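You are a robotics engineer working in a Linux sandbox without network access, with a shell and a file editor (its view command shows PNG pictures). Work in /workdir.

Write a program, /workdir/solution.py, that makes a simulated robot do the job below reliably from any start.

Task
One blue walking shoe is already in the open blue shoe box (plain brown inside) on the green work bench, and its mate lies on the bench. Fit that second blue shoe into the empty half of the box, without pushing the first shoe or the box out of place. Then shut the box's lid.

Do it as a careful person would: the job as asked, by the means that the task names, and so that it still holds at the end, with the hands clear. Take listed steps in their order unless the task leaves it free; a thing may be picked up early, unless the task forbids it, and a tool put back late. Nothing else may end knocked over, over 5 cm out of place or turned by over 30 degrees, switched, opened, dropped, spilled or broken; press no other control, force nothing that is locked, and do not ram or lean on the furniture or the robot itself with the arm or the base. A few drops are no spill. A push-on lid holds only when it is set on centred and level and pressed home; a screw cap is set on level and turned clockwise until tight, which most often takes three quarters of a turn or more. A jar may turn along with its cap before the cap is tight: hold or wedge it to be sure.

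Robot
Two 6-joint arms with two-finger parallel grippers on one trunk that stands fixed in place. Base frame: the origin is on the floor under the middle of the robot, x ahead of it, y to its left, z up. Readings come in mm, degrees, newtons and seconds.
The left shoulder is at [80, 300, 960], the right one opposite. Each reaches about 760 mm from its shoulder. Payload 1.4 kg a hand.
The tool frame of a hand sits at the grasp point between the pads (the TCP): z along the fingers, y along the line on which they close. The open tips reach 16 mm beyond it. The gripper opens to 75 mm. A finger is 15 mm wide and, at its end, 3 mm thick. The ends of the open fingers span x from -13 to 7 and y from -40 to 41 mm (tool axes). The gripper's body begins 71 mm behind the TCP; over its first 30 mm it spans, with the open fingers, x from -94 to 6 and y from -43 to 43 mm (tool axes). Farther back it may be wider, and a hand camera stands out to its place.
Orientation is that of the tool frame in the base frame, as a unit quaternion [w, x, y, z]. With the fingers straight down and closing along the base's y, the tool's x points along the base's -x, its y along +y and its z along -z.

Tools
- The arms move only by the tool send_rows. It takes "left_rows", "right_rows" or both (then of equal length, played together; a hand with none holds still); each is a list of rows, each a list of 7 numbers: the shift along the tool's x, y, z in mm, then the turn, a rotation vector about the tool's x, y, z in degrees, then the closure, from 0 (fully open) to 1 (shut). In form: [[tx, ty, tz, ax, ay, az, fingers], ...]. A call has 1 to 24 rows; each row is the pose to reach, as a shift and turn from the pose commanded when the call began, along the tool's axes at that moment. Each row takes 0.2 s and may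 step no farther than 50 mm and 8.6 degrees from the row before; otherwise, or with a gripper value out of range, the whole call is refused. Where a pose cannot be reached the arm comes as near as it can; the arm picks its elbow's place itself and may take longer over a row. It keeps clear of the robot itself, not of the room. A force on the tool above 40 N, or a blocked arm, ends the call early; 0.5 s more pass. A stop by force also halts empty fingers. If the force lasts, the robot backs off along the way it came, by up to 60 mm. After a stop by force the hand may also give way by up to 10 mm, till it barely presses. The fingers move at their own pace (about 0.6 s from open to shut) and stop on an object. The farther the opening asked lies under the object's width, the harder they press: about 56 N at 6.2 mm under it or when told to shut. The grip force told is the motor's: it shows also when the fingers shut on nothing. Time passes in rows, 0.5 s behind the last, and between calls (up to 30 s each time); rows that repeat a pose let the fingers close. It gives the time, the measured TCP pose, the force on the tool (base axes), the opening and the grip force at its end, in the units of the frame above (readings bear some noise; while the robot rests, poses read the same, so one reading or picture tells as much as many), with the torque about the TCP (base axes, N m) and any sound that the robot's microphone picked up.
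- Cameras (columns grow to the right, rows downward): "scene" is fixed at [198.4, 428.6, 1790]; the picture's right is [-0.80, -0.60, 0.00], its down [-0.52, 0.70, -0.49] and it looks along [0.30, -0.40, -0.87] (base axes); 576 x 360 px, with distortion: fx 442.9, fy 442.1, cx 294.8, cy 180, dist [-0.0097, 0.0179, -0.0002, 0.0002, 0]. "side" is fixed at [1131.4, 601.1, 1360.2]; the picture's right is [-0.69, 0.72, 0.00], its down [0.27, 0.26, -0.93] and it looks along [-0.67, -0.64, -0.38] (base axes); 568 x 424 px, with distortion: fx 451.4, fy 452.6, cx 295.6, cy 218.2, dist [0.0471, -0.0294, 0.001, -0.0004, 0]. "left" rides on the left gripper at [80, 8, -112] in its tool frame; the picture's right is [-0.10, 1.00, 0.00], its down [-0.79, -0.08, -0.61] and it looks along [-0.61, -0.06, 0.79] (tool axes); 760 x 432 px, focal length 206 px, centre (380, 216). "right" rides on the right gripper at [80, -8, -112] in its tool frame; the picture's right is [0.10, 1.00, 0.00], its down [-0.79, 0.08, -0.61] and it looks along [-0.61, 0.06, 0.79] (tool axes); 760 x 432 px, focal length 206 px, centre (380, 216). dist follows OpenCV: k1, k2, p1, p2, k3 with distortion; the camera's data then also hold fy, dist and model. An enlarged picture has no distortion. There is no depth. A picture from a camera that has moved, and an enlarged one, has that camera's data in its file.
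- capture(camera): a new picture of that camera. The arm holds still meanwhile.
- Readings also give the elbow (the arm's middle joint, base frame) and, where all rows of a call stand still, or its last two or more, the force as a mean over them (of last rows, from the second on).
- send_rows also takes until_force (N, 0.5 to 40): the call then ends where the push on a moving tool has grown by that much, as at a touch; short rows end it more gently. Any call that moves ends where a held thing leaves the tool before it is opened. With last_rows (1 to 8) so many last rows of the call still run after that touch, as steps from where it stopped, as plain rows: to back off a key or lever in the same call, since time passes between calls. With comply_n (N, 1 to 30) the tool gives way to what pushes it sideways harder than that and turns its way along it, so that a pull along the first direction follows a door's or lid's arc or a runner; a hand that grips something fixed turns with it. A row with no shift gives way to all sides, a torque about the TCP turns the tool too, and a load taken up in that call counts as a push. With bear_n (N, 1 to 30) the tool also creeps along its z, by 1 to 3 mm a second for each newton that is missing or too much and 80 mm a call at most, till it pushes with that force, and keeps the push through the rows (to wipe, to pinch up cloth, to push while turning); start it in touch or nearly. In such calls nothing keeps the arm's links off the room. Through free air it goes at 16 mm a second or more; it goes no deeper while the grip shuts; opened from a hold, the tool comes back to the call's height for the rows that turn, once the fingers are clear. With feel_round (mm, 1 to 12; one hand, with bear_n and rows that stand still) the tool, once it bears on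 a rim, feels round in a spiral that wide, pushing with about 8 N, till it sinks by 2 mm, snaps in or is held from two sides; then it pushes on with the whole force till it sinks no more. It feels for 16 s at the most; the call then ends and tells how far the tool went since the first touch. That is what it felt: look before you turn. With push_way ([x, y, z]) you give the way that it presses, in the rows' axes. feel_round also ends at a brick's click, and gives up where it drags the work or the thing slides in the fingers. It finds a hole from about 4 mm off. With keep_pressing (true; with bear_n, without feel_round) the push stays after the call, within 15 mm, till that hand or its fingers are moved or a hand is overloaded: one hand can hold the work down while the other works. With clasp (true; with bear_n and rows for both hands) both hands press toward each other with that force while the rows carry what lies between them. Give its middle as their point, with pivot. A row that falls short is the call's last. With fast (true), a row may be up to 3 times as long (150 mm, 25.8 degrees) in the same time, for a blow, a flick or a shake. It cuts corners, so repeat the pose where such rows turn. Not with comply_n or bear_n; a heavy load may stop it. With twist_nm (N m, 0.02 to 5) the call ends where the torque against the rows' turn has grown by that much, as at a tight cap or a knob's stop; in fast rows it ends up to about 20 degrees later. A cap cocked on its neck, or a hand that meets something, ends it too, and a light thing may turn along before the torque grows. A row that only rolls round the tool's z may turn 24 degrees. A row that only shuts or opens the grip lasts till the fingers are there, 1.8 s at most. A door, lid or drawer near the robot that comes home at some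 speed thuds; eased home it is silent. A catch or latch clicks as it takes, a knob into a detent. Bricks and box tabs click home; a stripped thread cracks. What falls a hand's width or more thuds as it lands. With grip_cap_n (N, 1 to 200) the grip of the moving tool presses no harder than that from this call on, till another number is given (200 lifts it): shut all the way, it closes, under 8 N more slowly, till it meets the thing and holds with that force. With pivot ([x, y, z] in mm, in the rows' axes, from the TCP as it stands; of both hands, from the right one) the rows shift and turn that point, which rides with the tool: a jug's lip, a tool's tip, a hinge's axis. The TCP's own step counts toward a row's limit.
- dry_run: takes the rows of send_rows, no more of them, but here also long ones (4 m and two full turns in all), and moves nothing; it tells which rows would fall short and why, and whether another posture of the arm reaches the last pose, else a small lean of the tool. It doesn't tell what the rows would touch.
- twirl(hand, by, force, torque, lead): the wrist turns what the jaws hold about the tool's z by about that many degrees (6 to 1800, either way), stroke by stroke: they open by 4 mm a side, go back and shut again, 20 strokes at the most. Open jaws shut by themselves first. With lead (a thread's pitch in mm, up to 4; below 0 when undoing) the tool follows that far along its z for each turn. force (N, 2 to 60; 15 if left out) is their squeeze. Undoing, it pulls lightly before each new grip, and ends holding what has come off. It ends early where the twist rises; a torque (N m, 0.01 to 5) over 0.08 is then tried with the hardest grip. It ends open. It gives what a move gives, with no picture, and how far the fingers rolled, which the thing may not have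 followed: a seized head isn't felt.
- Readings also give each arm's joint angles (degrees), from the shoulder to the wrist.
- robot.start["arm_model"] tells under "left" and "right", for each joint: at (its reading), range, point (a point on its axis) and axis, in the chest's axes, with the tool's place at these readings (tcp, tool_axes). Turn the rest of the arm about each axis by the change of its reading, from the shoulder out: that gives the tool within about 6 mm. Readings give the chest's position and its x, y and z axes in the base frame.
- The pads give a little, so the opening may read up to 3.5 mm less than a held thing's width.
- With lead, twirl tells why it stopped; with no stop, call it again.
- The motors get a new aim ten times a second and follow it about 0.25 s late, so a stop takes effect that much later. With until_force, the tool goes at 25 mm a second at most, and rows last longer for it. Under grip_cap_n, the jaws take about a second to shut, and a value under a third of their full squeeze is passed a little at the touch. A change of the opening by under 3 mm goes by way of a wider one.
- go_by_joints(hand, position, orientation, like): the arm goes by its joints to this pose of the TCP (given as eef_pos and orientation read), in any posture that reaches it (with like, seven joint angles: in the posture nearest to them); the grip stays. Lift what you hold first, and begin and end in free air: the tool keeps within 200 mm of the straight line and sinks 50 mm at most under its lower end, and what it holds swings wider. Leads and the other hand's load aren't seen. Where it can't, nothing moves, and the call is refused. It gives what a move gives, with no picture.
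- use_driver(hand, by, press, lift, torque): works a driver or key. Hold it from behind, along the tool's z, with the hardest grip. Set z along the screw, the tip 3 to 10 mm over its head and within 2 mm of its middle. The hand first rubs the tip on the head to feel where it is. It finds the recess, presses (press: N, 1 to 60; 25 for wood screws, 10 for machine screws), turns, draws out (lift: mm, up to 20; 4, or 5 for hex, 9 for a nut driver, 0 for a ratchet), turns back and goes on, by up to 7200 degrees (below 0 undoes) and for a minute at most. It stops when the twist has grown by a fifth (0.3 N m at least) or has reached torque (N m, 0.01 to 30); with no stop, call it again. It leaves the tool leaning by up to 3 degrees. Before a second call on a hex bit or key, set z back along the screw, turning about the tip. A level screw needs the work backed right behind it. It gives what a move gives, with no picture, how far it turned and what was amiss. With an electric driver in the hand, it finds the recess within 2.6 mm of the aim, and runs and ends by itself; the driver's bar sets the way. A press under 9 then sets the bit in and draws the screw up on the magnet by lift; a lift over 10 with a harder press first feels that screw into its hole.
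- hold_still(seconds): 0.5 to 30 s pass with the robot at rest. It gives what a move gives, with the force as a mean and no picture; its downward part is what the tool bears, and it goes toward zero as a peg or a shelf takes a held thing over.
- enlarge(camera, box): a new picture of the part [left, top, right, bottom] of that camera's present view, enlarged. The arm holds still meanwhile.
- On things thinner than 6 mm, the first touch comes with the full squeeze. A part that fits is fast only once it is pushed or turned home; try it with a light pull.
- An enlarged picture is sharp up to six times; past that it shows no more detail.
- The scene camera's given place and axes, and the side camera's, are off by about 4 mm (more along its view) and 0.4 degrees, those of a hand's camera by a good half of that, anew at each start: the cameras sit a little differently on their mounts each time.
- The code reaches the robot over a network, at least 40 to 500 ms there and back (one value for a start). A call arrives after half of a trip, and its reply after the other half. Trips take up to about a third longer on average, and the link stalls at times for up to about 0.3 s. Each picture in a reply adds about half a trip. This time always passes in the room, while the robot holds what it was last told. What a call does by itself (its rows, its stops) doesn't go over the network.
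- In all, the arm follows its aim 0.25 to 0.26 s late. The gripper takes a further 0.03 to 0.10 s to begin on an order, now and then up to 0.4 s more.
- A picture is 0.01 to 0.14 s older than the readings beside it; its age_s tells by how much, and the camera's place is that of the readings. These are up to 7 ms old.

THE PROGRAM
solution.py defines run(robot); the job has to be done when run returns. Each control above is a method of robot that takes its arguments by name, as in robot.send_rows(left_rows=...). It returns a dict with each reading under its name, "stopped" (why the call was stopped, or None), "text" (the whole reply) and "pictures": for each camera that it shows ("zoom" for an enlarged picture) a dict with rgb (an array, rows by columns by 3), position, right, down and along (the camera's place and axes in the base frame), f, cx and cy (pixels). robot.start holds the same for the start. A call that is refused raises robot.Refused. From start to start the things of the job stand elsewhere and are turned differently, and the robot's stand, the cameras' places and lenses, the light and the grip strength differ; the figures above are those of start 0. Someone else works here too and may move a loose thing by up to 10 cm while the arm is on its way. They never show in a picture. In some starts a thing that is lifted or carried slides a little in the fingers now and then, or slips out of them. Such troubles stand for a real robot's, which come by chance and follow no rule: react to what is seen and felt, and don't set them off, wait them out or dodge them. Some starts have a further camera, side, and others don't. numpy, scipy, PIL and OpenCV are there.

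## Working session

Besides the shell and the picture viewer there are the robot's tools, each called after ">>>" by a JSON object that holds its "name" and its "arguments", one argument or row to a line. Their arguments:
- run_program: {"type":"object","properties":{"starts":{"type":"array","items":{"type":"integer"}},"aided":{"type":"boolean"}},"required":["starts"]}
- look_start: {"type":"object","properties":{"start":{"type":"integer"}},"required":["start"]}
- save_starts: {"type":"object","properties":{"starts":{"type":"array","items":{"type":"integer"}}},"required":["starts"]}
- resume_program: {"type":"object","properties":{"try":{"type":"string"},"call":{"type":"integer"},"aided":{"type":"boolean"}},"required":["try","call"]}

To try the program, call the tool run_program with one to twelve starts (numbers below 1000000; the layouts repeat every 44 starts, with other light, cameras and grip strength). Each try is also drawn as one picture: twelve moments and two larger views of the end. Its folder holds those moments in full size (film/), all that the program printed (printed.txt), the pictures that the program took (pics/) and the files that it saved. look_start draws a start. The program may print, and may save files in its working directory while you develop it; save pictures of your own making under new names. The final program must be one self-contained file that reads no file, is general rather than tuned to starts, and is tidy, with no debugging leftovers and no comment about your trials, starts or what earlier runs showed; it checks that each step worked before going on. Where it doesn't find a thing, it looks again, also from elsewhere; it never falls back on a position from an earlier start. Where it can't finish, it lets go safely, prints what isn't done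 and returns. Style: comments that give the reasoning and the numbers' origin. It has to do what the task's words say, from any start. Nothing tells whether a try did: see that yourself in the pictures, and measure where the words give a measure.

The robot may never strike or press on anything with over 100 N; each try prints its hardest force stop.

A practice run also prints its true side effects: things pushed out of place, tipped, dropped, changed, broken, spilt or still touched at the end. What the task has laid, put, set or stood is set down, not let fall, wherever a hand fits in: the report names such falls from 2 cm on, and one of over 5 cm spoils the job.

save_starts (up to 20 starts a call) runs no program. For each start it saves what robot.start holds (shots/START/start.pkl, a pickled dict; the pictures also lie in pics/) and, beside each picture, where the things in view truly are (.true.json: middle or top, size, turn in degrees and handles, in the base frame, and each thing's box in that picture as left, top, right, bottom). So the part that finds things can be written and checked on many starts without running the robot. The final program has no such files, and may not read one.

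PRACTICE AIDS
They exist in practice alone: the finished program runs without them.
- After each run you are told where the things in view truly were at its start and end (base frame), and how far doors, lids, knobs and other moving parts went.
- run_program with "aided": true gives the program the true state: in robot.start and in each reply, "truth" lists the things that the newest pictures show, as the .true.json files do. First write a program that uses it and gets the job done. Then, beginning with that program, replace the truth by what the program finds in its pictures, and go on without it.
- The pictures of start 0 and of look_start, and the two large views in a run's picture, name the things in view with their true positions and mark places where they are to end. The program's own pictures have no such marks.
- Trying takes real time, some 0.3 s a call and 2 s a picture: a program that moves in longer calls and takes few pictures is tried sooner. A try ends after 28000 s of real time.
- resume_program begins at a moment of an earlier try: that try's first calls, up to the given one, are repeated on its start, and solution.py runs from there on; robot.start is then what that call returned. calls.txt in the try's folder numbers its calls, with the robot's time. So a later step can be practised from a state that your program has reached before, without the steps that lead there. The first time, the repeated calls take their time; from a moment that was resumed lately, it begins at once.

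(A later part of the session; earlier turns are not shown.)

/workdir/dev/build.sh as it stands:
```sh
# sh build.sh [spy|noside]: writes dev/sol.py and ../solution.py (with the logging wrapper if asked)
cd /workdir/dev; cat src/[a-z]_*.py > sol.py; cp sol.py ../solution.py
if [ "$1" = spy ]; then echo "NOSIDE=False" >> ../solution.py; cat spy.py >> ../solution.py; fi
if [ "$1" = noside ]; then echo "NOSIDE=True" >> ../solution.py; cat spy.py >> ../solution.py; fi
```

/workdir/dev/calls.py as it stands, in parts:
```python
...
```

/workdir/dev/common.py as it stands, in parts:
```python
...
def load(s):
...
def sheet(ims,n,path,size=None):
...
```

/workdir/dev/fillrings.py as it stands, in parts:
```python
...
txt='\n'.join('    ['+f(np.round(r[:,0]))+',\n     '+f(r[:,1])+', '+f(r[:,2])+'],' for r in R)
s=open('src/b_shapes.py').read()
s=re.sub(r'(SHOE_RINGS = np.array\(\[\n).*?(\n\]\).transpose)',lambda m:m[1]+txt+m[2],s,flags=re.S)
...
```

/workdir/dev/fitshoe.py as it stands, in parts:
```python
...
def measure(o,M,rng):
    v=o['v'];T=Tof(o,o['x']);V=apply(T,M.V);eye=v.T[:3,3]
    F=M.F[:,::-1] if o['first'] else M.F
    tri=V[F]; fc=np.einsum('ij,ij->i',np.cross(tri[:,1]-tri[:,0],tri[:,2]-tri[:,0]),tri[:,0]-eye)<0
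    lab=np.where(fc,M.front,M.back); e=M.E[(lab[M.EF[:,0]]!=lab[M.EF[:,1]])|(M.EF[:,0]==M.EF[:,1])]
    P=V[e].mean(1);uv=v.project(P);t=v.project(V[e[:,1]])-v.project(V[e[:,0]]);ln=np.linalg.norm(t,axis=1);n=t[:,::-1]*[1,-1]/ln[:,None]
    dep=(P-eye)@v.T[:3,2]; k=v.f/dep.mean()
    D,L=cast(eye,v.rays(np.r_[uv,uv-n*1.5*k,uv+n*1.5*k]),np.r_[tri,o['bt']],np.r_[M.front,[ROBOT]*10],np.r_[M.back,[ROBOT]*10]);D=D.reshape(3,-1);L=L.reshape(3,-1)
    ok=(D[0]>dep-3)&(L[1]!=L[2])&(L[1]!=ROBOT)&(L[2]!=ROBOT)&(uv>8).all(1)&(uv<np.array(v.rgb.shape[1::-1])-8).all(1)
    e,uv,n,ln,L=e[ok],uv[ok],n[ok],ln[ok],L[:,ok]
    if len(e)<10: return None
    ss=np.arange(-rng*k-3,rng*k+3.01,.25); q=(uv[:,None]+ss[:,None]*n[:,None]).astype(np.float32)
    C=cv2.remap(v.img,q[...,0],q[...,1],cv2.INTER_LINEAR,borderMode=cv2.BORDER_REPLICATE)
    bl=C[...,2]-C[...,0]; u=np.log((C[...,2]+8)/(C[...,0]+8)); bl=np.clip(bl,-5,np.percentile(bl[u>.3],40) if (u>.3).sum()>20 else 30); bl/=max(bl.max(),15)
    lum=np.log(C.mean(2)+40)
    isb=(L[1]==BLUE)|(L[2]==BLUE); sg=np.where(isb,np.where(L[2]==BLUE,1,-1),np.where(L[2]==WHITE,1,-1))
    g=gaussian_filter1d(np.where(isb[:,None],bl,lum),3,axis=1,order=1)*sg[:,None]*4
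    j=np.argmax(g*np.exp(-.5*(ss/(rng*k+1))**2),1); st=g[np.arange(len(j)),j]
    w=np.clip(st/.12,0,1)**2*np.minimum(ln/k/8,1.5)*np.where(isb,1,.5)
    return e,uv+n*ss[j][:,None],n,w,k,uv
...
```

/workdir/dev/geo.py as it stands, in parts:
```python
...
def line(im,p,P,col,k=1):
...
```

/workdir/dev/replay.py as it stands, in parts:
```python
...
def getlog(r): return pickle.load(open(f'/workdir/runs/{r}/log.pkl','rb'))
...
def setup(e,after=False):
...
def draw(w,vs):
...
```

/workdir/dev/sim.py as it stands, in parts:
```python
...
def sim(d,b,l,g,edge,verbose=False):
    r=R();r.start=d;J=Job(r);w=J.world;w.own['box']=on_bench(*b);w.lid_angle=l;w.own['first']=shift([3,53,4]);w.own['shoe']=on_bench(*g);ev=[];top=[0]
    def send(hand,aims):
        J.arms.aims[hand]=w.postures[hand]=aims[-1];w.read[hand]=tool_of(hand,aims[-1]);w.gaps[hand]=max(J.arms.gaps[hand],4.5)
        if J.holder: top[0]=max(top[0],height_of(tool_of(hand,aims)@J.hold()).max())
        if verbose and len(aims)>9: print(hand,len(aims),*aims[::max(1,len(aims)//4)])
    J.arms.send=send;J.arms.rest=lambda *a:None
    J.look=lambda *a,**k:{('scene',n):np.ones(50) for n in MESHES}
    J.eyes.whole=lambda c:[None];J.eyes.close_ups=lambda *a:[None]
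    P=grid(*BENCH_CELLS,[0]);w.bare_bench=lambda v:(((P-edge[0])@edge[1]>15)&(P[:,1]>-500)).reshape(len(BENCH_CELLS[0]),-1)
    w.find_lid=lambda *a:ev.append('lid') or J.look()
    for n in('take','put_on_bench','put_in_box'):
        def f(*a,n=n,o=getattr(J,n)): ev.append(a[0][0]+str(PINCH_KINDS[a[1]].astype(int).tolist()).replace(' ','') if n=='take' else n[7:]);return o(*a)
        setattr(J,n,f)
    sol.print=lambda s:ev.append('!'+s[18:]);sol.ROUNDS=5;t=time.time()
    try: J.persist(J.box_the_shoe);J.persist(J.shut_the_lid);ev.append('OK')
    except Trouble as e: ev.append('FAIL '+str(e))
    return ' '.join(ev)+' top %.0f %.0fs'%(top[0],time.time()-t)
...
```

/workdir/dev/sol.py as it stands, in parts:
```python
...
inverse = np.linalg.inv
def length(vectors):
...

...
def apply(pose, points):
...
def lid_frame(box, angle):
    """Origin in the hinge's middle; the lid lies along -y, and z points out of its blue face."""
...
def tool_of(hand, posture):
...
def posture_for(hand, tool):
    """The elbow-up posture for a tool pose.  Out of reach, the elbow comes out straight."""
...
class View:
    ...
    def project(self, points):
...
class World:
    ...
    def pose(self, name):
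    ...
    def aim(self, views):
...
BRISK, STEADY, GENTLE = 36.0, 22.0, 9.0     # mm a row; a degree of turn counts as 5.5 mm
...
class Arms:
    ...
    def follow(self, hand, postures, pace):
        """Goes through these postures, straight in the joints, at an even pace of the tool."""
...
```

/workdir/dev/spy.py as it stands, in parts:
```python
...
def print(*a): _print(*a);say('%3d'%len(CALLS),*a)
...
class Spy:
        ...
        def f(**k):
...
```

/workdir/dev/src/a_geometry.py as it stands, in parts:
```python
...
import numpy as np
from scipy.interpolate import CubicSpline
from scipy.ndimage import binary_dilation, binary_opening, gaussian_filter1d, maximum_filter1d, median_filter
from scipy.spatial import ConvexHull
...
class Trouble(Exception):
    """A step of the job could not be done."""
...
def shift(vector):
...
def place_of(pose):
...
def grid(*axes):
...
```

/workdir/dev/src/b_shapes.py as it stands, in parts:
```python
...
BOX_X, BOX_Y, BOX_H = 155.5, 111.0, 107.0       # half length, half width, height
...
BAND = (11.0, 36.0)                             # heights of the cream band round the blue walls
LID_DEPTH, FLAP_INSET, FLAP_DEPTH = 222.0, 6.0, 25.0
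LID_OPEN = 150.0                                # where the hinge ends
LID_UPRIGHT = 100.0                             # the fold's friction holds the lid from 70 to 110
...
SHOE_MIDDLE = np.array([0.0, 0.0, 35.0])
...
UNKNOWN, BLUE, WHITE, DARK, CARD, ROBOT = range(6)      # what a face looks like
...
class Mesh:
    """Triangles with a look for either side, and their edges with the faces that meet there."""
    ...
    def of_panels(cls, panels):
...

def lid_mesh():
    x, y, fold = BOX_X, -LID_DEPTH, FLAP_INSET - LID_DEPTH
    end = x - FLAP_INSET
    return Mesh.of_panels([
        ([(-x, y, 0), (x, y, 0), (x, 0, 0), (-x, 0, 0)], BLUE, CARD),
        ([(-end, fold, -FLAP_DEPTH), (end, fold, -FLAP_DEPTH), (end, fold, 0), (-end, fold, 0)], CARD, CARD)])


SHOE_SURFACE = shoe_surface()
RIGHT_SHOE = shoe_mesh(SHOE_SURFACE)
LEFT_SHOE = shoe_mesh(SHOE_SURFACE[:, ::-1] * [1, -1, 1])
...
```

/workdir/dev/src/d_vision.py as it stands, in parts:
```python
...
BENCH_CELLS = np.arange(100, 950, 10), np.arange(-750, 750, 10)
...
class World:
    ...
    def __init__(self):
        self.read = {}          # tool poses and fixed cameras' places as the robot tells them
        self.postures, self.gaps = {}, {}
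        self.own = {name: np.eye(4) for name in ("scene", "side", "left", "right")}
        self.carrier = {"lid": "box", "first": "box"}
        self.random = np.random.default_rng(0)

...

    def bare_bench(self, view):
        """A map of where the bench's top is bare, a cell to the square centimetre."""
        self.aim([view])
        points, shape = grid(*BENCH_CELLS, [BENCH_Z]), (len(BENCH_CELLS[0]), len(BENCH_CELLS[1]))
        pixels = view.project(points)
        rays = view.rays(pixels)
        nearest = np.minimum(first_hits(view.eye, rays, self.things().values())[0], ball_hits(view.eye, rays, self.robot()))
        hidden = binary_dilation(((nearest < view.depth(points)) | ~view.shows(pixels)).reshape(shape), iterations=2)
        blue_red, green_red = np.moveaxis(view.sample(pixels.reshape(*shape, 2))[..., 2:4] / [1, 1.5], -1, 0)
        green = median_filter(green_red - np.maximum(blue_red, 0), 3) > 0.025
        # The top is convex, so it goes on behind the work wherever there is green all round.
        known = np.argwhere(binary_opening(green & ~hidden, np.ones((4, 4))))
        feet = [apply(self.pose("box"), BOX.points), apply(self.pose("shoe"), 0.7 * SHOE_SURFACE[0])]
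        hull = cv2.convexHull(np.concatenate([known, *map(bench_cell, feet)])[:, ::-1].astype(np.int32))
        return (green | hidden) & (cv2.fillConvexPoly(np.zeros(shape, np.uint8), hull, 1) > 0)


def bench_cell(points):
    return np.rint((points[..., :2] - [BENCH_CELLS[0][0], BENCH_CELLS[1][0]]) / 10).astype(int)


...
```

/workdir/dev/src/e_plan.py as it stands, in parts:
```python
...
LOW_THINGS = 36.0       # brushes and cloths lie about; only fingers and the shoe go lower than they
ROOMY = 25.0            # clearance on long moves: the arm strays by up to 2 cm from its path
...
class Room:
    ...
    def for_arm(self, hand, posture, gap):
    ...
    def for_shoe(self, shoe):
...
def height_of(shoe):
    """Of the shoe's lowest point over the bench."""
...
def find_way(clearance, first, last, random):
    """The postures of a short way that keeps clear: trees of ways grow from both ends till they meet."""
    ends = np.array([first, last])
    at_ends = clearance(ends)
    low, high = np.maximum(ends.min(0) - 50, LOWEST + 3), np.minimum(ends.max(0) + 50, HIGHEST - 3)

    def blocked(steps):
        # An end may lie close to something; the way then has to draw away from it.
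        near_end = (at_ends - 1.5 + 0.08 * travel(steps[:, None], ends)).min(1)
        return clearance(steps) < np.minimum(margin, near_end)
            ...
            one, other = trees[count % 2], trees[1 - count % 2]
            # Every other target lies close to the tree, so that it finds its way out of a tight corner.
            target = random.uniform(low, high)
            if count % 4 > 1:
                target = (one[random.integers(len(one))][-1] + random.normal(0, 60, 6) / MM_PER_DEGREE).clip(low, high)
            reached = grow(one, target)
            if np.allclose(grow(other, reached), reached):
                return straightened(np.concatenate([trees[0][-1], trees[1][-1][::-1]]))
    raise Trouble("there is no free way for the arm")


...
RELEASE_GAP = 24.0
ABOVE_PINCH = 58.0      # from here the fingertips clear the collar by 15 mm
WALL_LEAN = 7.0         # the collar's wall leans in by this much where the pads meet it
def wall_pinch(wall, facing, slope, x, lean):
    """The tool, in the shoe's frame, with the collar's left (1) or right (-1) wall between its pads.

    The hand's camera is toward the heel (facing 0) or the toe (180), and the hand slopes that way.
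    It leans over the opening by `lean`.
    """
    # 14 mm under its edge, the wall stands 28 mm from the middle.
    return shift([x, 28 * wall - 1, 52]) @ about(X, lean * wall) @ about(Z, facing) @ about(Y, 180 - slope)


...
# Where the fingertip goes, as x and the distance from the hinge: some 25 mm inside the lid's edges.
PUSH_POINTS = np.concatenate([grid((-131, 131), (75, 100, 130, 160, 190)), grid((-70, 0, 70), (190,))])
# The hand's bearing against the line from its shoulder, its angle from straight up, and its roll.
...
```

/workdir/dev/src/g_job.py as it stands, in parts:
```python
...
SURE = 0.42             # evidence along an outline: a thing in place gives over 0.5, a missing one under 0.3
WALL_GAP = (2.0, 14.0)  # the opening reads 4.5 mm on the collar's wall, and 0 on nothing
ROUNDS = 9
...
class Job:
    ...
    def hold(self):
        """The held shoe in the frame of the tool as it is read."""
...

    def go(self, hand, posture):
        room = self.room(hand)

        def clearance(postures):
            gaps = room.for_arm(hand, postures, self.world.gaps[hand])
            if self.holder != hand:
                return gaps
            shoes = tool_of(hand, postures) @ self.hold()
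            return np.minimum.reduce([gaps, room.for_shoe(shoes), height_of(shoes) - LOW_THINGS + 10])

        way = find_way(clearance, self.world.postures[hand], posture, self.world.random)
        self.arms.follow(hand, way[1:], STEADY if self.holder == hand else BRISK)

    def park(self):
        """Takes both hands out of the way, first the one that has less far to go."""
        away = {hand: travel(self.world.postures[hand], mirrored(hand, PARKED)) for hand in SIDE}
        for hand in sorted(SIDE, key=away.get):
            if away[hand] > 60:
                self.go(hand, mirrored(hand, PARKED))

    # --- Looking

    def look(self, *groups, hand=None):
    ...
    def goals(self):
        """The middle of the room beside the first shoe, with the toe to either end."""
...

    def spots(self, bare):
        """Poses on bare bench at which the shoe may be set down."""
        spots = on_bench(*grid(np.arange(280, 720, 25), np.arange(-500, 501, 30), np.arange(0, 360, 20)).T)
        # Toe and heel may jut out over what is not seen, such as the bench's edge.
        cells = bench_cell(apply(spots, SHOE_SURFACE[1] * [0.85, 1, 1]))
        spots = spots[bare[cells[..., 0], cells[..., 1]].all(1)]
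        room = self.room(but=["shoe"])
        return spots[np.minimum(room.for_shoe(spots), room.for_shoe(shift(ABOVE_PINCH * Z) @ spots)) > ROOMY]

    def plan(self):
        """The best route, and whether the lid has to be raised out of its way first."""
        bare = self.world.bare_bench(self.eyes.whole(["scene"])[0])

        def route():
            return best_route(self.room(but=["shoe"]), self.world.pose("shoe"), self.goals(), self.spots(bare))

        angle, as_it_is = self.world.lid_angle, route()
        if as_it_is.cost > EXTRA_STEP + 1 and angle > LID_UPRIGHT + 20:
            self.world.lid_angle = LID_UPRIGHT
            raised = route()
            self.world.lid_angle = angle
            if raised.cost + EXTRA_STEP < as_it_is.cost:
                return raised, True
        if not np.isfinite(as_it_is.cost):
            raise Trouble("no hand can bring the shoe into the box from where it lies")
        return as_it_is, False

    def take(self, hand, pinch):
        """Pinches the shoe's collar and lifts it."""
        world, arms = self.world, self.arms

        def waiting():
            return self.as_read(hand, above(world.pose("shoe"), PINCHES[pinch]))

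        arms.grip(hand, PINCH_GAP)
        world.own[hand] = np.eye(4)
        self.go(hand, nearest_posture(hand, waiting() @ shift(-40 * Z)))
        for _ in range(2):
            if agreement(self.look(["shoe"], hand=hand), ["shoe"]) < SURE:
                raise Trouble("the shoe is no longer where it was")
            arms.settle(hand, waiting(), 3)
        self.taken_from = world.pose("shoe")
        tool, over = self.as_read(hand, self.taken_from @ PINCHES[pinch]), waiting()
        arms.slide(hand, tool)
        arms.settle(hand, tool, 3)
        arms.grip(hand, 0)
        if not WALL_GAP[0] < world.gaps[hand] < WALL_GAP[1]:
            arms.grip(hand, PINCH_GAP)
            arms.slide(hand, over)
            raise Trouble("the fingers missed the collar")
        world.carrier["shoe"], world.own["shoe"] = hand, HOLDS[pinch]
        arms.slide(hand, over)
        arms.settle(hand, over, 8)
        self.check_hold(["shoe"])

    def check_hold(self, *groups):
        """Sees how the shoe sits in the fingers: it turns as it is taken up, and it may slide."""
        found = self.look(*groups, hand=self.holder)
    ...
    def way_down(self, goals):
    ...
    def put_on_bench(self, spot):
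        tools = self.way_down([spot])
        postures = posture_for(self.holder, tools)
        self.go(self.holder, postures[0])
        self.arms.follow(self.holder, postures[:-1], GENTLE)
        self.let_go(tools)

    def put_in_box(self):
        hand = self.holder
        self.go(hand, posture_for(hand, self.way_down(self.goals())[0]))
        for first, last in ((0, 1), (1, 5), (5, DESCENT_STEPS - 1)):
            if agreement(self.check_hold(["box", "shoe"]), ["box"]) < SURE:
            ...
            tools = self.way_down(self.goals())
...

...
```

```bash
cd /workdir/dev; head -24 ../runs/009_start0/dbg.txt | cut -c1-190; python3 calls.py 009_start0 58 110; tail -12 ../runs/009_start17/dbg.txt | cut -c1-190
```

```text
  7 look sc.bo=0.78/215 sc.sh=0.67/139 si.bo=0.83/35 si.sh=0.58/208
route 6.5 right [  1 180  43 -38   7] (array([ 530., -320.]), -100) 317
route 2.2 right [ -1 180  43 -58   7] (array([ 530., -140.]), -80) 385
 15 look box[ 2.5  1.  -0. ] lid+0 shoe[-2.2  7.1 -0.   0.1  0. ] sc.bo=0.71/168 sc.sh=0.74/47 si.bo=0.76/191 si.sh=0.62/76 le.bo=0.83/48 le.sh=0.51/49
 27 look sc.bo=0.73/157 sc.sh=0.75/84 si.bo=0.75/175 si.sh=0.59/74
 32 look sc.bo=0.77/216 sc.sh=0.76/285 si.bo=0.89/35 si.sh=0.58/204
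route 2.2 right [ -1 180  43 -58   7] (array([ 530., -140.]), -80) 359
 39 look box[ 2.2  0.4 -0.5] lid-1 shoe[ 52.6 -67.   -0.    3.9   0. ] sc.sh=0.05/236 si.bo=0.85/37 si.sh=0.07/179 ri.bo=0.81/69 ri.sh=0.13/97
 39 Looking again, as the shoe is no longer where it was.
 45 look sc.bo=0.76/217 sc.sh=0.06/277 si.bo=0.87/37 si.sh=0.05/192
 50 look sc.sh=0.76/288 si.bo=0.85/10 si.sh=0.55/242
route 2.6 right [ -1 180  43 -58   7] (array([ 530., -140.]), -80) 357
 57 look sc.sh=0.79/254 si.bo=0.84/13 si.sh=0.55/240 ri.bo=0.66/73 ri.sh=0.83/98
 62 look sc.sh=0.77/212 si.bo=0.87/14 si.sh=0.57/216 ri.bo=0.63/77 ri.sh=0.81/103
 71 look sc.sh=0.74/199 si.sh=0.60/165 ri.bo=0.81/55 ri.sh=0.59/91
 71 Looking again, as the shoe slipped out of the fingers.
# 72 ['heard: thud']
 72 Looking again, as the right arm did not get there (stopped in row 11 (right hand): the held thing left the tool; the commanded pose is now the measured one).
 78 look sc.bo=0.78/180 si.bo=0.87/11 sc.sh=0.00/288 si.sh=0.00/240
 83 look sc.sh=0.11/286
 90 look sc.bo=0.91/172 sc.sh=0.05/110 si.bo=0.57/88 si.sh=0.22/13 ri.bo=0.52/30 ri.sh=0.30/71
 98 look sc.bo=0.69/82 sc.sh=0.04/251 si.bo=0.87/189 si.sh=0.11/77 le.bo=0.65/102 le.sh=0.13/41
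106 look sc.bo=0.46/98 sc.sh=0.02/193 si.bo=0.59/69 si.sh=0.02/249 ri.bo=0.82/59 ri.sh=0.77/6
114 look sc.bo=0.65/100 sc.sh=0.05/147 si.bo=0.76/93 si.sh=0.04/279 le.bo=0.72/65
58 r 6 q [ -5  51  55  58  42 -55] lead [ 0.1  0.9 -0.8 -0.1  0.5  0.2] p [ 579 -258  891] F [-2  0  0] 38.0 
63 r 7 q [ -5  54  63  47  42 -55] lead [-0.1  1.3 -0.6  0.6  0.5 -0.1] p [ 584 -258  839] F [ 6 -2  1] 38.0 
64 r 1 q [ -5  55  63  48  42 -56] lead [ 0.1  0.9 -0.5  0.5  0.2  0.1] p [ 579 -260  832] F [-6  1  1] 38.0 
65 r 5 q [ -5  55  62  49  42 -55] lead [ 0.   0.6 -0.2 -0.7  0.1 -0.5] p [ 575 -258  831] F [-2  0  1] 7.0 
66 r 7 q [ -5  54  55  58  42 -56] lead [ 0.  -1.2 -1.  -0.3 -0.1 -0.3] p [ 575 -258  873] F [-9  2 -4] 1.8 
67 r 3 q [ -5  53  53  59  42 -55] lead [-0.1 -1.9 -0.6 -0.5 -0.  -0.3] p [ 580 -258  888] F [-8  1 -6] 1.8 
72 r 19 q [-27  20  79  62  21 -29] lead [0. 0. 0. 0. 0. 0.] p [ 436 -443  993] F [-5  3 -2] 0.0 stopped in row 11 (right hand): the held thing left the tool
73 r 10 q [-54 -12 102  64   0   0] lead [-0.9 -0.1 -0.1  0.5 -0.1  0.1] p [ 221 -522 1042] F [ 3 -1  2] 0.0 
84 r 9 q [-2 -5 61 84  1 -1] lead [ 1.1  0.6 -1.6  1.5 -1.   0.9] p [ 345 -308 1198] F [-1 -2 -3] 0.0 
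91 r 9 q [-54 -10 100  66  -1   1] lead [-0.2 -1.1  0.8 -0.  -0.4  0.1] p [ 222 -522 1045] F [ 3 -3  4] 0.0 
92 l 9 q [ 1 -5 60 85  0  0] lead [ 0.5 -0.4  0.1  0.2 -0.4  0.5] p [ 346  302 1199] F [-3  2 -8] 0.0 
99 l 9 q [ 54 -12 102  65   0   0] lead [ 1.2 -0.9  0.6  0.2 -0.9  0.8] p [ 219  523 1042] F [2 3 4] 0.0 
100 r 15 q [35 -2 53 85  0  0] lead [ 0.3  0.8 -0.9  0.6 -0.5  0.4] p [ 309 -129 1219] F [-1  0 -1] 0.0 
107 r 15 q [-54 -11 101  66  -1   1] lead [-1.  -0.4  0.6 -0.3  0.1 -0.7] p [ 221 -522 1043] F [ 3 -3  3] 0.0 
108 l 14 q [-34  -1  53  85  -1   1] lead [ 0.3 -0.2 -0.3  0.5  0.1  0.2] p [ 312  127 1217] F [-2  3 -9] 0.0 
193 look box[-0.5 13.9 -0.1] lid+32 shoe[ 5.4 11.4  0.  -5.5  0. ] sc.bo=0.72/196 sc.sh=0.50/90 si.bo=0.74/187 si.sh=0.00/1 le.bo=0.69/84 le.sh=0.06/47
203 look sc.bo=0.79/293 sc.sh=0.49/91 si.bo=0.74/187
209 look box[ 0.5 14.2 -0.1] lid+32 shoe[10.5 11.3  0.  -5.   0. ] sc.bo=0.71/192 sc.sh=0.48/89 si.bo=0.74/187 le.bo=0.64/87 le.sh=0.11/49
219 look sc.bo=0.80/292 sc.sh=0.48/91 si.bo=0.74/187 si.sh=0.00/1
225 look box[-0.7 10.9 -0.1] lid+32 shoe[ 6.7 11.6  0.  -5.5  0. ] sc.bo=0.76/179 sc.sh=0.50/89 si.bo=0.74/187 si.sh=0.00/1 le.bo=0.51/56 le.sh=0.46/33
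234 look sc.bo=0.80/292 sc.sh=0.49/91 si.bo=0.73/187
240 look box[-1.5 14.6 -0.1] lid+32 shoe[ 5.9 11.6  0.  -5.4  0. ] sc.bo=0.71/191 sc.sh=0.48/88 si.bo=0.74/187 le.bo=0.62/83 le.sh=0.12/46
250 look sc.bo=0.80/295 sc.sh=0.48/91 si.bo=0.74/187 si.sh=0.00/1
256 look box[-2.  14.6 -0.1] lid+32 shoe[ 5.  11.4  0.  -5.3  0. ] sc.bo=0.72/194 sc.sh=0.50/90 si.bo=0.74/187 si.sh=0.00/1 le.bo=0.63/84 le.sh=0.12/45
266 look sc.bo=0.80/295 sc.sh=0.48/93 si.bo=0.74/187
266 Not done, as it did not work in several tries: the lid is not shut.
cpu 99 calls 266
```

```bash
cd /workdir/dev; python3 - <<'E'
from replay import *
ims=[]
for r,c in(('009_start0',71),('009_start17',256)):
    L,C=getlog(r);e=[e for e in L if e['call']==c][-1];ims+=draw(*setup(e,True))
sheet(ims,3,'/tmp/v.png',(576,345))
for r in sorted(glob.glob('../runs/00[789]*/log.pkl')):
    L,C=pickle.load(open(r,'rb'));last=None
    for e in L:
        h=e['state']['carrier'].get('shoe')
        if h:
            T=inverse(e['after']['shoe']);print(r[8:19],e['call'],'tcp',T[:3,3],'z',T[:3,2]*10,'y',T[:3,1]*10,'gap',e['state']['gaps'][h],[c[2][h+'_grip_force'] for c in C[:e['call']] if h+'_grip_force' in c[2]][-1]) if h!=last or length(T[:3,3]-T0[:3,3])>3 else 0;T0=T
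        last=h
E
```

```text
007_start7/ 29 tcp [-70.8  22.1  50.7] z [ 5.8  1.1 -8. ] y [-0.6  9.9  0.9] gap 6.6 52.0
008_start13 31 tcp [-37.7  22.8  52.6] z [-5.8  1.7 -7.9] y [ 0.1 -9.8 -2.2] gap 7.0 57.7
008_start2/ 54 tcp [-39.4  29.   53.1] z [-2.7  1.5 -9.5] y [-0.1 -9.9 -1.5] gap 6.5 59.0
008_start2/ 99 tcp [-69.8 -24.6  53.3] z [ 7.  -2.2 -6.8] y [ 1.4  9.7 -1.8] gap 7.2 58.6
008_start3/ 28 tcp [-69.7  22.5  50. ] z [ 7.   1.4 -7. ] y [-1.   9.9  1. ] gap 5.2 52.4
008_start4/ 52 tcp [-38.5  24.1  52.4] z [-2.5  1.  -9.6] y [ 0.2 -9.9 -1. ] gap 6.4 55.7
008_start4/ 88 tcp [-38.2  24.2  51.9] z [-2.6  1.  -9.6] y [ 0.2 -9.9 -1.1] gap 6.5 56.3
008_start4/ 123 tcp [-38.9  23.9  54. ] z [-2.5  0.9 -9.6] y [ 0.2 -9.9 -1. ] gap 6.4 56.5
008_start4/ 159 tcp [-40.3  24.1  54. ] z [-2.6  0.9 -9.6] y [ 0.3 -9.9 -1. ] gap 5.9 56.2
008_start4/ 194 tcp [-38.6  24.   51.7] z [-2.5  1.  -9.6] y [ 0.3 -9.9 -1.1] gap 6.3 55.9
008_start4/ 229 tcp [-38.6  24.1  52.1] z [-2.6  0.9 -9.6] y [ 0.2 -9.9 -1. ] gap 6.4 56.0
008_start4/ 266 tcp [-38.1  23.9  50.9] z [-2.5  1.  -9.6] y [ 0.3 -9.9 -1.1] gap 6.6 55.9
008_start4/ 306 tcp [-38.9  23.8  52.3] z [-2.6  0.9 -9.6] y [ 0.2 -9.9 -1. ] gap 6.4 56.4
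009_start0/ 71 tcp [-56.9 -17.2  73.9] z [-6.5 -3.5 -6.8] y [-0.2 -8.8  4.8] gap 1.8 55.9
009_start17 54 tcp [-37.5  27.8  49.6] z [-2.6  0.9 -9.6] y [  0.2 -10.   -1. ] gap 6.1 51.4
009_start17 95 tcp [-68.9 -27.1  54.9] z [ 7.1 -2.  -6.8] y [ 1.2  9.8 -1.7] gap 6.7 50.9
009_start2/ 51 tcp [-59.4  28.2  56.5] z [-2.9  0.6 -9.6] y [ 0.7 -9.9 -0.8] gap 5.3 59.0
009_start2/ 92 tcp [-69.3 -24.9  52.3] z [ 7.  -2.2 -6.8] y [ 1.3  9.7 -1.8] gap 7.2 58.9
009_start4/ 51 tcp [-38.5  23.6  54.4] z [-2.6  1.  -9.6] y [ 0.3 -9.9 -1.1] gap 6.3 56.5
009_start4/ 58 tcp [-35.4  25.9  56.1] z [-2.4  1.3 -9.6] y [ 0.1 -9.9 -1.4] gap 6.3 55.8
009_start6/ 30 tcp [-68.4 -26.6  51.8] z [ 6.9 -2.  -7. ] y [ 1.3  9.8 -1.4] gap 6.2 52.5
009_start6/ 65 tcp [-70.4 -28.5  48.6] z [ 5.8 -2.  -7.9] y [ 1.   9.8 -1.7] gap 7.0 52.1
```

View /tmp/v.png

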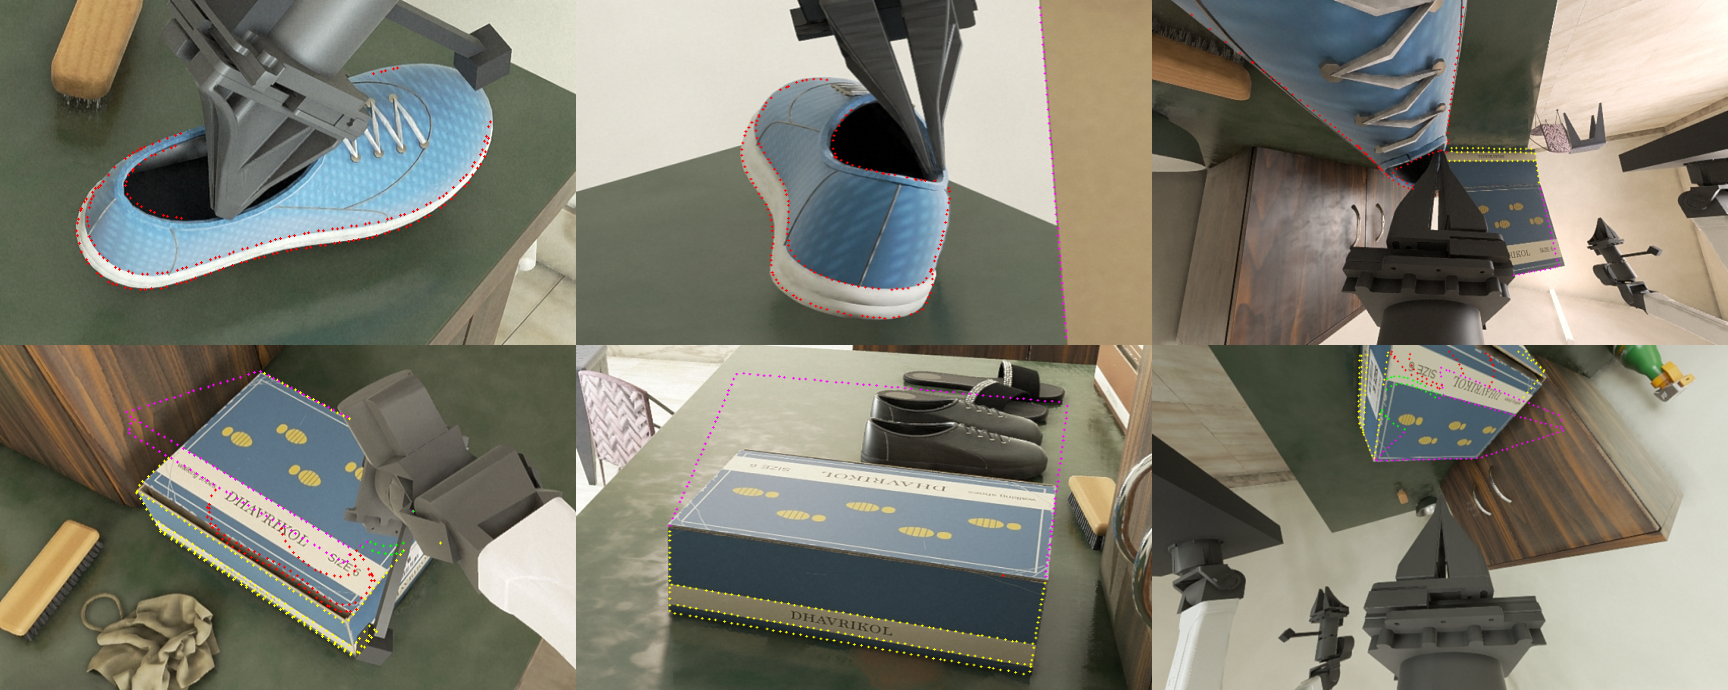

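```bash
cd /workdir/dev; python3 - <<'E'
from replay import *
ims=[]
def rect(w,v,frame,us,vs,f):
    U,V=np.meshgrid(us,vs);P=apply(frame,f(U.ravel(),V.ravel()));px=v.project(P).reshape(len(vs),len(us),2).astype(np.float32)
    im=cv2.remap(np.ascontiguousarray(v.rgb[...,::-1]),px,None,cv2.INTER_CUBIC)
    for i,y in enumerate(vs):
        if y%10==0: cv2.line(im,(0,i),(14 if y%50 else 30,i),(0,0,255))
        if y%50==0: cv2.putText(im,'%d'%y,(32,i+4),0,.4,(0,0,255))
    for i,x in enumerate(us):
        if x%10==0: cv2.line(im,(i,0),(i,10 if x%50 else 24),(0,0,255))
    return im
for r in('007_start7','009_start2','009_start4'):
    L,C=getlog(r);w,vs=setup(L[-1],True);w.aim(vs);print(w.lid_angle)
    ims.append(rect(w,vs[0],lid_frame(w.pose('box'),0),np.arange(0,170,.5),np.arange(-235,10,.5),lambda u,v:np.c_[u,v,0*u+1]))
L,C=getlog('009_start17');w,vs=setup(L[-1],True);w.aim(vs)
ims.append(rect(w,vs[1],w.pose('box'),np.arange(0,170,.5),np.arange(125,-15,-.5),lambda u,v:np.c_[u,0*u+111,v]))
sheet(ims,4,'/tmp/v.png')
ims=[]
for r,c in(('009_start0',27),('007_start7',62),('008_start13',65)):
    L,C=getlog(r);e=[e for e in L if e['call']==c][-1];ims+=draw(*setup(e,True))[:2]
sheet(ims,3,'/tmp/w.png')
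E
```

```text
-4.737211256181936
-1.6898349876953915
-2.465136894944493
```

View /tmp/v.png

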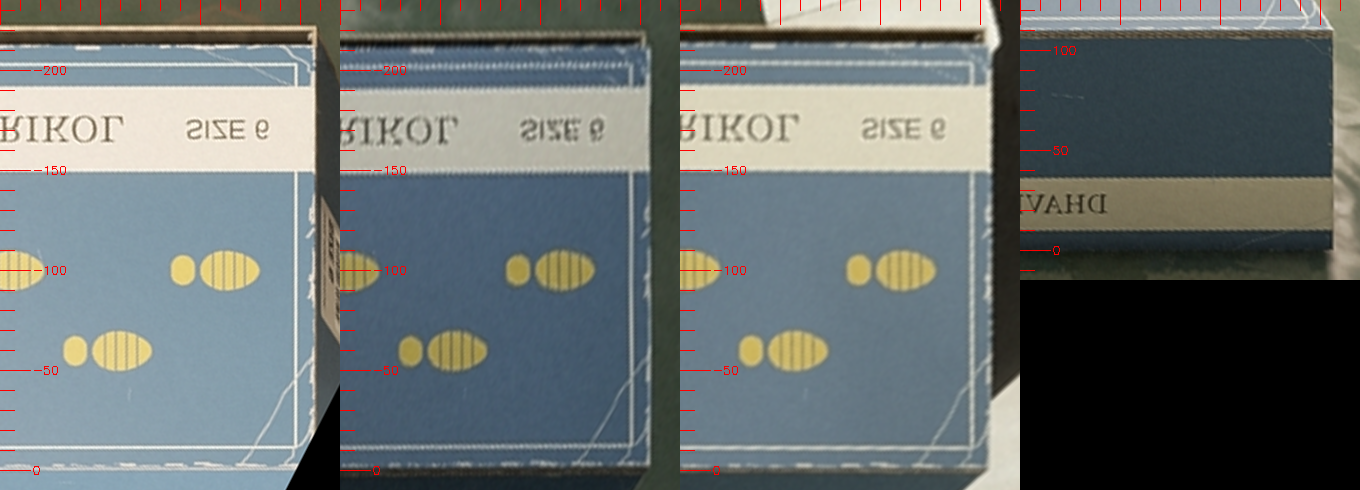

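View /tmp/w.png

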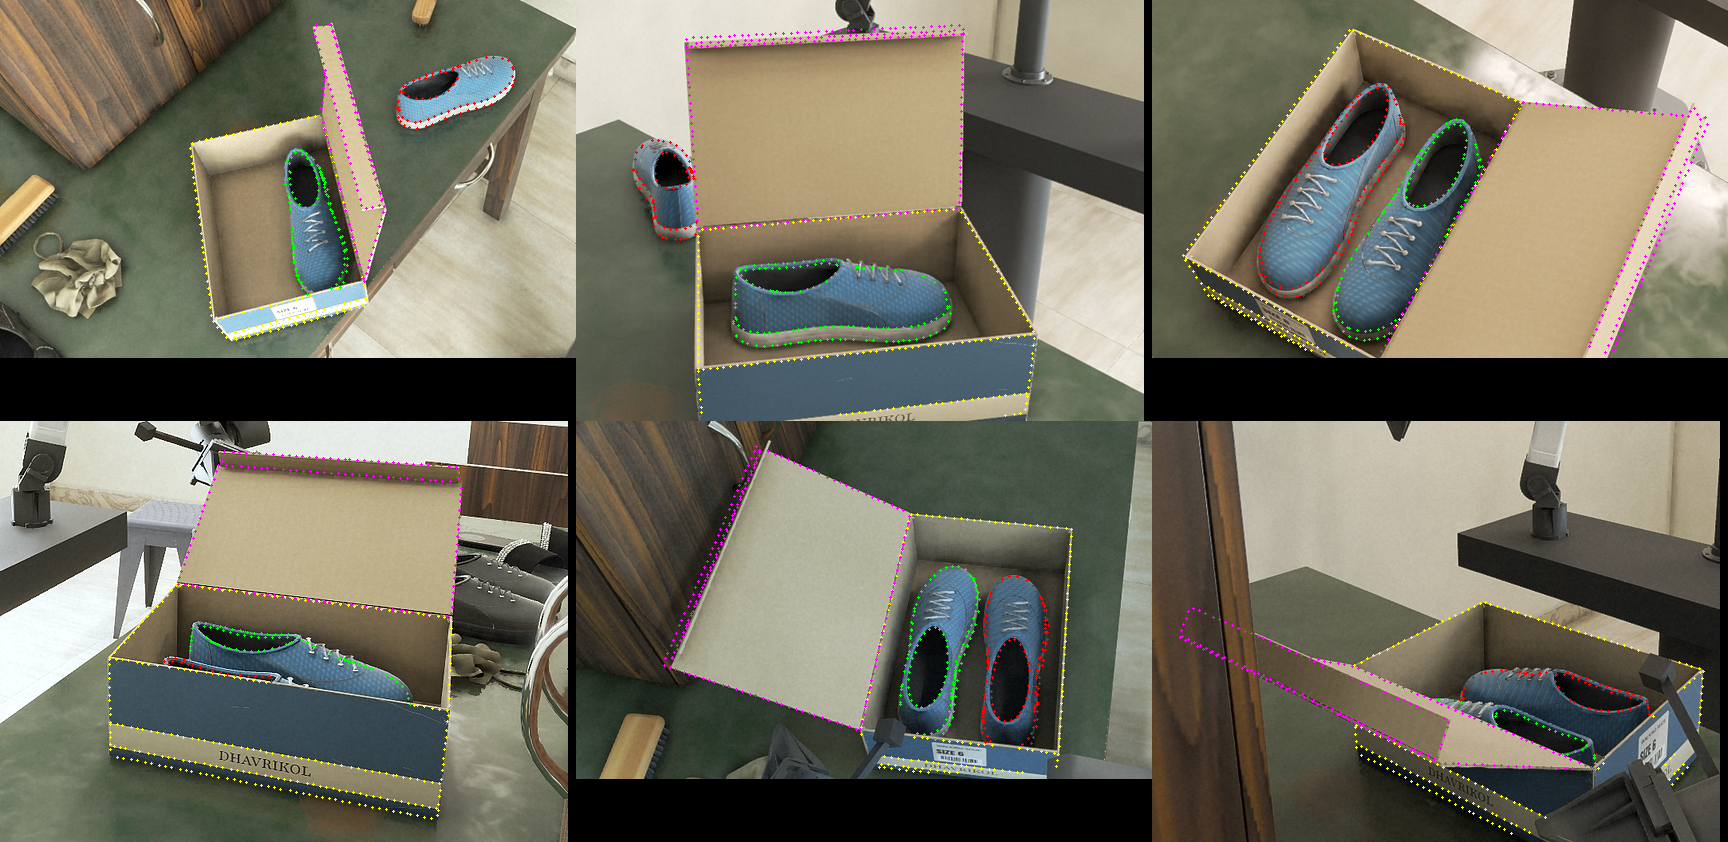

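```bash
cd /workdir/dev; python3 - <<'E'
s=open('src/b_shapes.py').read()
s=s.replace('''LID_DEPTH, FLAP_INSET, FLAP_DEPTH = 222.0, 6.0, 25.0
''','''LID_DEPTH, FLAP_INSET, FLAP_DEPTH = 214.0, 6.5, 24.0
LID_BAND = (150.0, 192.0)                       # the lid's cream band, from the hinge
''')
a=s.index('def lid_mesh');b=s.index('SHOE_SURFACE = shoe_surface')
s=s[:a]+'''def lid_mesh():
    x, y = BOX_X - FLAP_INSET, -LID_DEPTH
    panels = [([(-x, y, -FLAP_DEPTH), (x, y, -FLAP_DEPTH), (x, y, 0), (-x, y, 0)], CARD, CARD)]
    depths = (0, *LID_BAND, LID_DEPTH)
    for near, far, look in zip(depths, depths[1:], (BLUE, WHITE, BLUE)):
        panels.append(([(-BOX_X, -far, 0), (BOX_X, -far, 0), (BOX_X, -near, 0), (-BOX_X, -near, 0)], look, CARD))
    return Mesh.of_panels(panels)


'''+s[b:]
open('src/b_shapes.py','w').write(s)
s=open('src/e_plan.py').read()
s=s.replace("(75, 100, 130, 160, 190)), grid((-70, 0, 70), (190,))","(75, 100, 130, 160, 187)), grid((-70, 0, 70), (187,))")
s=s.replace('''    # 14 mm under its edge, the wall stands 28 mm from the middle.
    return shift([x, 28 * wall - 1, 52]) @''','''    return shift([x, WALL_OUT * wall - 1, PINCH_HEIGHT]) @''')
s=s.replace('''ABOVE_PINCH = 58.0 ''','''PINCH_HEIGHT = 46.0     # 20 mm under the collar's edge, so that the shoe may slide and still be held
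WALL_OUT = 29.0         # there the wall stands so far from the shoe's middle
ABOVE_PINCH = 60.0 ''').replace("clear the collar by 15 mm","clear the collar by 12 mm")
open('src/e_plan.py','w').write(s)
s=open('src/d_vision.py').read()
s=s.replace('''    def bare_bench(self, view):
        """A map of where the bench's top is bare, a cell to the square centimetre."""''','''    def map_bench(self, view):
        """Maps how far each cell lies inside the bench's edge, and whether it is bare."""''')
s=s.replace('''        return (green | hidden) & (cv2.fillConvexPoly(np.zeros(shape, np.uint8), hull, 1) > 0)
''','''        top = cv2.fillConvexPoly(np.zeros(shape, np.uint8), hull, 1) > 0
        self.inside = 10 * (distance_transform_edt(top) - distance_transform_edt(~top))
        self.bare = 1.0 * (top & (green | hidden))
''')
s=s.replace('''    return np.rint((points[..., :2] - [BENCH_CELLS[0][0], BENCH_CELLS[1][0]]) / 10).astype(int)
''','''    return (points[..., :2] - [BENCH_CELLS[0][0], BENCH_CELLS[1][0]]) / 10


def read_map(bench_map, points):
    return map_coordinates(bench_map, np.moveaxis(bench_cell(points), -1, 0), order=1, mode="nearest")
''')
s=s.replace('''        self.random = np''','''        self.inside = self.bare = None
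        self.random = np''')
open('src/d_vision.py','w').write(s)
s=open('src/a_geometry.py').read()
s=s.replace("from scipy.ndimage import binary_dilation, binary_opening, gaussian_filter1d, maximum_filter1d, median_filter","from scipy import ndimage")
s=s.replace("from scipy.interpolate import CubicSpline\nfrom scipy import ndimage","from scipy import ndimage\nfrom scipy.interpolate import CubicSpline")
open('src/a_geometry.py','w').write(s)
import re
s=open('src/d_vision.py').read()
s=re.sub(r'\b(binary_dilation|binary_opening|gaussian_filter1d|maximum_filter1d|median_filter|distance_transform_edt|map_coordinates)\(',r'ndimage.\1(',s)
open('src/d_vision.py','w').write(s)

s=open('src/g_job.py').read()
a=s.index('    def go(');b=s.index('    def park')
s=s[:a]+'''    def go(self, hand, posture):
        world, room = self.world, self.room(hand)
        way = find_way([lambda postures: room.for_arm(hand, postures, world.gaps[hand])],
                       world.postures[hand], posture, world.random)
        self.arms.follow(hand, way, BRISK)

    def carry(self, posture):
        """The shoe may slip at any time, so it stays over the bench if it can."""
        world, hand, room = self.world, self.holder, self.room(self.holder)

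        def clear(postures):
            shoes = tool_of(hand, postures) @ self.hold()
            return np.minimum.reduce([room.for_arm(hand, postures, world.gaps[hand]), room.for_shoe(shoes),
                                      height_of(shoes) - LOW_THINGS + 10])

        def over_bench(postures):
            middles = place_of(tool_of(hand, postures) @ self.hold() @ shift(SHOE_MIDDLE))
            return np.minimum(clear(postures), read_map(world.inside, middles) - 25)

        self.arms.follow(hand, find_way([over_bench, clear], world.postures[hand], posture, world.random), STEADY)

'''+s[b:]
s=s.replace("self.go(self.holder, postures[0])","self.carry(postures[0])").replace("self.go(hand, posture_for(hand, self.way_down(self.goals())[0]))","self.carry(posture_for(hand, self.way_down(self.goals())[0]))")
s=s.replace('''        cells = bench_cell(apply(spots, SHOE_SURFACE[1] * [0.85, 1, 1]))
        spots = spots[bare[cells[..., 0], cells[..., 1]].all(1)]
''','''        spots = spots[read_map(self.world.bare, apply(spots, SHOE_SURFACE[1] * [0.85, 1, 1])).min(1) > 0.5]
''').replace("def spots(self, bare)","def spots(self)").replace("self.spots(bare)","self.spots()").replace("bare = self.world.bare_bench(","self.world.map_bench(")
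s=s.replace('''WALL_GAP = (2.0, 14.0)  # the opening reads 4.5 mm on the collar's wall, and 0 on nothing''','''WALL_GAP = (0.8, 15.0)  # the opening reads about 7 mm on the curved collar, 2 on its very edge and 0 on nothing
HIGHEST_HOLD = 60.0     # of the TCP over the sole: higher up, the pads have little of the wall left''')
s=s.replace('''        self.check_hold(["shoe"])
''','''        self.check_hold(["shoe"])
        if inverse(world.own["shoe"])[2, 3] > HIGHEST_HOLD:
            raise Trouble("the shoe has slid to the fingers' ends")
''')
open('src/g_job.py','w').write(s)
s=open('sim.py').read()
s=s.replace("w.bare_bench=lambda v:(((P-edge[0])@edge[1]>15)&(P[:,1]>-500)).reshape(len(BENCH_CELLS[0]),-1)","w.map_bench=lambda v:0;w.inside=np.minimum((P-edge[0])@edge[1]-15,P[:,1]+600).reshape(len(BENCH_CELLS[0]),-1);w.bare=1.*(w.inside>0)")
open('sim.py','w').write(s)
E
sh build.sh spy
cat > holds.py <<'E'
"""For each carry: distance TCP-to-true-shoe-centre per call, gaps, fitted holds; at each release: where it truly ended."""
from replay import *
for r in sorted(sum((glob.glob(f'../runs/{a}*/log.pkl') for a in sys.argv[1:]),[])):
    L,C=pickle.load(open(r,'rb'));fits={e['call']:e for e in L};o='';last=None
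    for i,(n,k,c) in enumerate(C,1):
        if i in fits and fits[i]['state']['carrier'].get('shoe'): o+=' [z%.0f]'%inverse(fits[i]['after']['shoe'])[2,3]
        if 'hand' not in c: continue
        h=c['held']
        if h:
            g=c[h+'_finger_gap']
            if last is None: o+=' |%d@%.0fs'%(i,c['time_s'])
            if last is None or abs(g-last)>.25: o+=' g%.1f'%g
            last=g
        elif last is not None: last=None;o+=' @%.0fs'%c['time_s']
    print(r[8:-8],o)
E
python3 holds.py 009; export OMP_NUM_THREADS=1 OPENBLAS_NUM_THREADS=1; python3 sim.py 0 4 6 17 > /tmp/a.txt & python3 sim.py 20 28 30 2; wait; cat /tmp/a.txt
```

```text
009_start0  |66@158s g1.8 [z74] @167s
009_start17  |49@99s g6.1 [z50] @117s |90@153s g6.7 [z55] [z54] [z55] [z54] @180s
009_start2  |46@106s g5.3 [z57] @126s |87@171s g7.2 [z52] g6.8 [z53] [z52] [z51] @206s
009_start4  |46@85s g6.3 [z54] [z56] [z56] [z56] @122s
009_start6  |25@70s g6.2 [z52] @83s |60@117s g7.0 [z49] [z50] [z50] [z50] @151sTraceback (most recent call last):
  File "/workdir/dev/sim.py", line 33, in <module>
    d,th=load(s); b,l,g=parse(th);print(s,sim(d,b,l,g,edge_of(s,b,g),len(sys.argv)==2),flush=True)
                                          ~~~^^^^^^^^^^^^^^^^^^^^^^^^^^^^^^^^^^^^^^^^^
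  File "/workdir/dev/sim.py", line 25, in sim
    try: J.persist(J.box_the_shoe);J.persist(J.shut_the_lid);ev.append('OK')
         ~~~~~~~~~^^^^^^^^^^^^^^^^
  File "/workdir/dev/sol.py", line 1428, in persist
    if step():
       ~~~~^^
  File "/workdir/dev/sol.py", line 1372, in box_the_shoe
    self.survey()
    ~~~~~~~~~~~^^
  File "/workdir/dev/sol.py", line 1245, in survey
    self.park()
    ~~~~~~~~~^^
  File "/workdir/dev/sol.py", line 1217, in park
    self.go(hand, mirrored(hand, PARKED))
    ~~~~~~~^^^^^^^^^^^^^^^^^^^^^^^^^^^^^^
  File "/workdir/dev/sol.py", line 1193, in go
    way = find_way([lambda postures: room.for_arm(hand, postures, world.gaps[hand])],
                   world.postures[hand], posture, world.random)
  File "/workdir/dev/sol.py", line 812, in find_way
    at_ends = clearance(ends)
TypeError: 'list' object is not callable
Traceback (most recent call last):
  File "/workdir/dev/sim.py", line 33, in <module>
    d,th=load(s); b,l,g=parse(th);print(s,sim(d,b,l,g,edge_of(s,b,g),len(sys.argv)==2),flush=True)
                                          ~~~^^^^^^^^^^^^^^^^^^^^^^^^^^^^^^^^^^^^^^^^^
  File "/workdir/dev/sim.py", line 25, in sim
    try: J.persist(J.box_the_shoe);J.persist(J.shut_the_lid);ev.append('OK')
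         ~~~~~~~~~^^^^^^^^^^^^^^^^
  File "/workdir/dev/sol.py", line 1428, in persist
    if step():
       ~~~~^^
  File "/workdir/dev/sol.py", line 1372, in box_the_shoe
    self.survey()
    ~~~~~~~~~~~^^
  File "/workdir/dev/sol.py", line 1245, in survey
    self.park()
    ~~~~~~~~~^^
  File "/workdir/dev/sol.py", line 1217, in park
    self.go(hand, mirrored(hand, PARKED))
    ~~~~~~~^^^^^^^^^^^^^^^^^^^^^^^^^^^^^^
  File "/workdir/dev/sol.py", line 1193, in go
    way = find_way([lambda postures: room.for_arm(hand, postures, world.gaps[hand])],
  File "/workdir/dev/sol.py", line 812, in find_way
    at_ends = clearance(ends)
TypeError: 'list' object is not callable
```

```bash
cd /workdir/dev; python3 - <<'E'
s=open('src/e_plan.py').read()
s=s.replace('''    raise Trouble("there is no free way for the arm")
''','''    return None
''').replace('"""The postures of a short way that keeps clear: trees','"""The postures of a short way that keeps clear, or None: trees')
open('src/e_plan.py','w').write(s)
s=open('src/g_job.py').read()
a=s.index('    def go(');b=s.index('    def park')
s=s[:a]+'''    def go(self, hand, posture):
        """Takes the arm to a posture.  A held shoe may slip at any time, so it stays over the bench if it can."""
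        world, room = self.world, self.room(hand)

        def arm_alone(postures):
            return room.for_arm(hand, postures, world.gaps[hand])

        def with_shoe(postures):
            shoes = tool_of(hand, postures) @ self.hold()
            return np.minimum.reduce([arm_alone(postures), room.for_shoe(shoes), height_of(shoes) - LOW_THINGS + 10])

        def over_bench(postures):
            middles = place_of(tool_of(hand, postures) @ self.hold() @ shift(SHOE_MIDDLE))
            return np.minimum(with_shoe(postures), read_map(world.inside, middles) - ROOMY)

        for clearance in (over_bench, with_shoe) if self.holder == hand else (arm_alone,):
            way = find_way(clearance, world.postures[hand], posture, world.random)
            if way is not None:
                self.arms.follow(hand, way, STEADY if self.holder == hand else BRISK)
                return
        raise Trouble("there is no free way for the arm")

'''+s[b:]
open('src/g_job.py','w').write(s)
E
sh build.sh spy; wc -l src/*; export OMP_NUM_THREADS=1 OPENBLAS_NUM_THREADS=1; python3 sim.py 0 4 6 17 3 > /tmp/a.txt 2>&1 & python3 sim.py 20 28 30 2 21 2>&1 | tail -5; wait; tail -5 /tmp/a.txt
```

```text
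   90 src/a_geometry.py
  129 src/b_shapes.py
   98 src/c_arm.py
  411 src/d_vision.py
  303 src/e_plan.py
  112 src/f_robot.py
  310 src/g_job.py
 1453 total
                                                                                                                                                ~^^^^
  File "/workdir/dev/sol.py", line 1361, in put_in_box
    self.carry(posture_for(hand, self.way_down(self.goals())[0]))
    ^^^^^^^^^^
AttributeError: 'Job' object has no attribute 'carry'
                                                                                                                                                ~^^^^
  File "/workdir/dev/sol.py", line 1355, in put_on_bench
    self.carry(postures[0])
    ^^^^^^^^^^
AttributeError: 'Job' object has no attribute 'carry'
```

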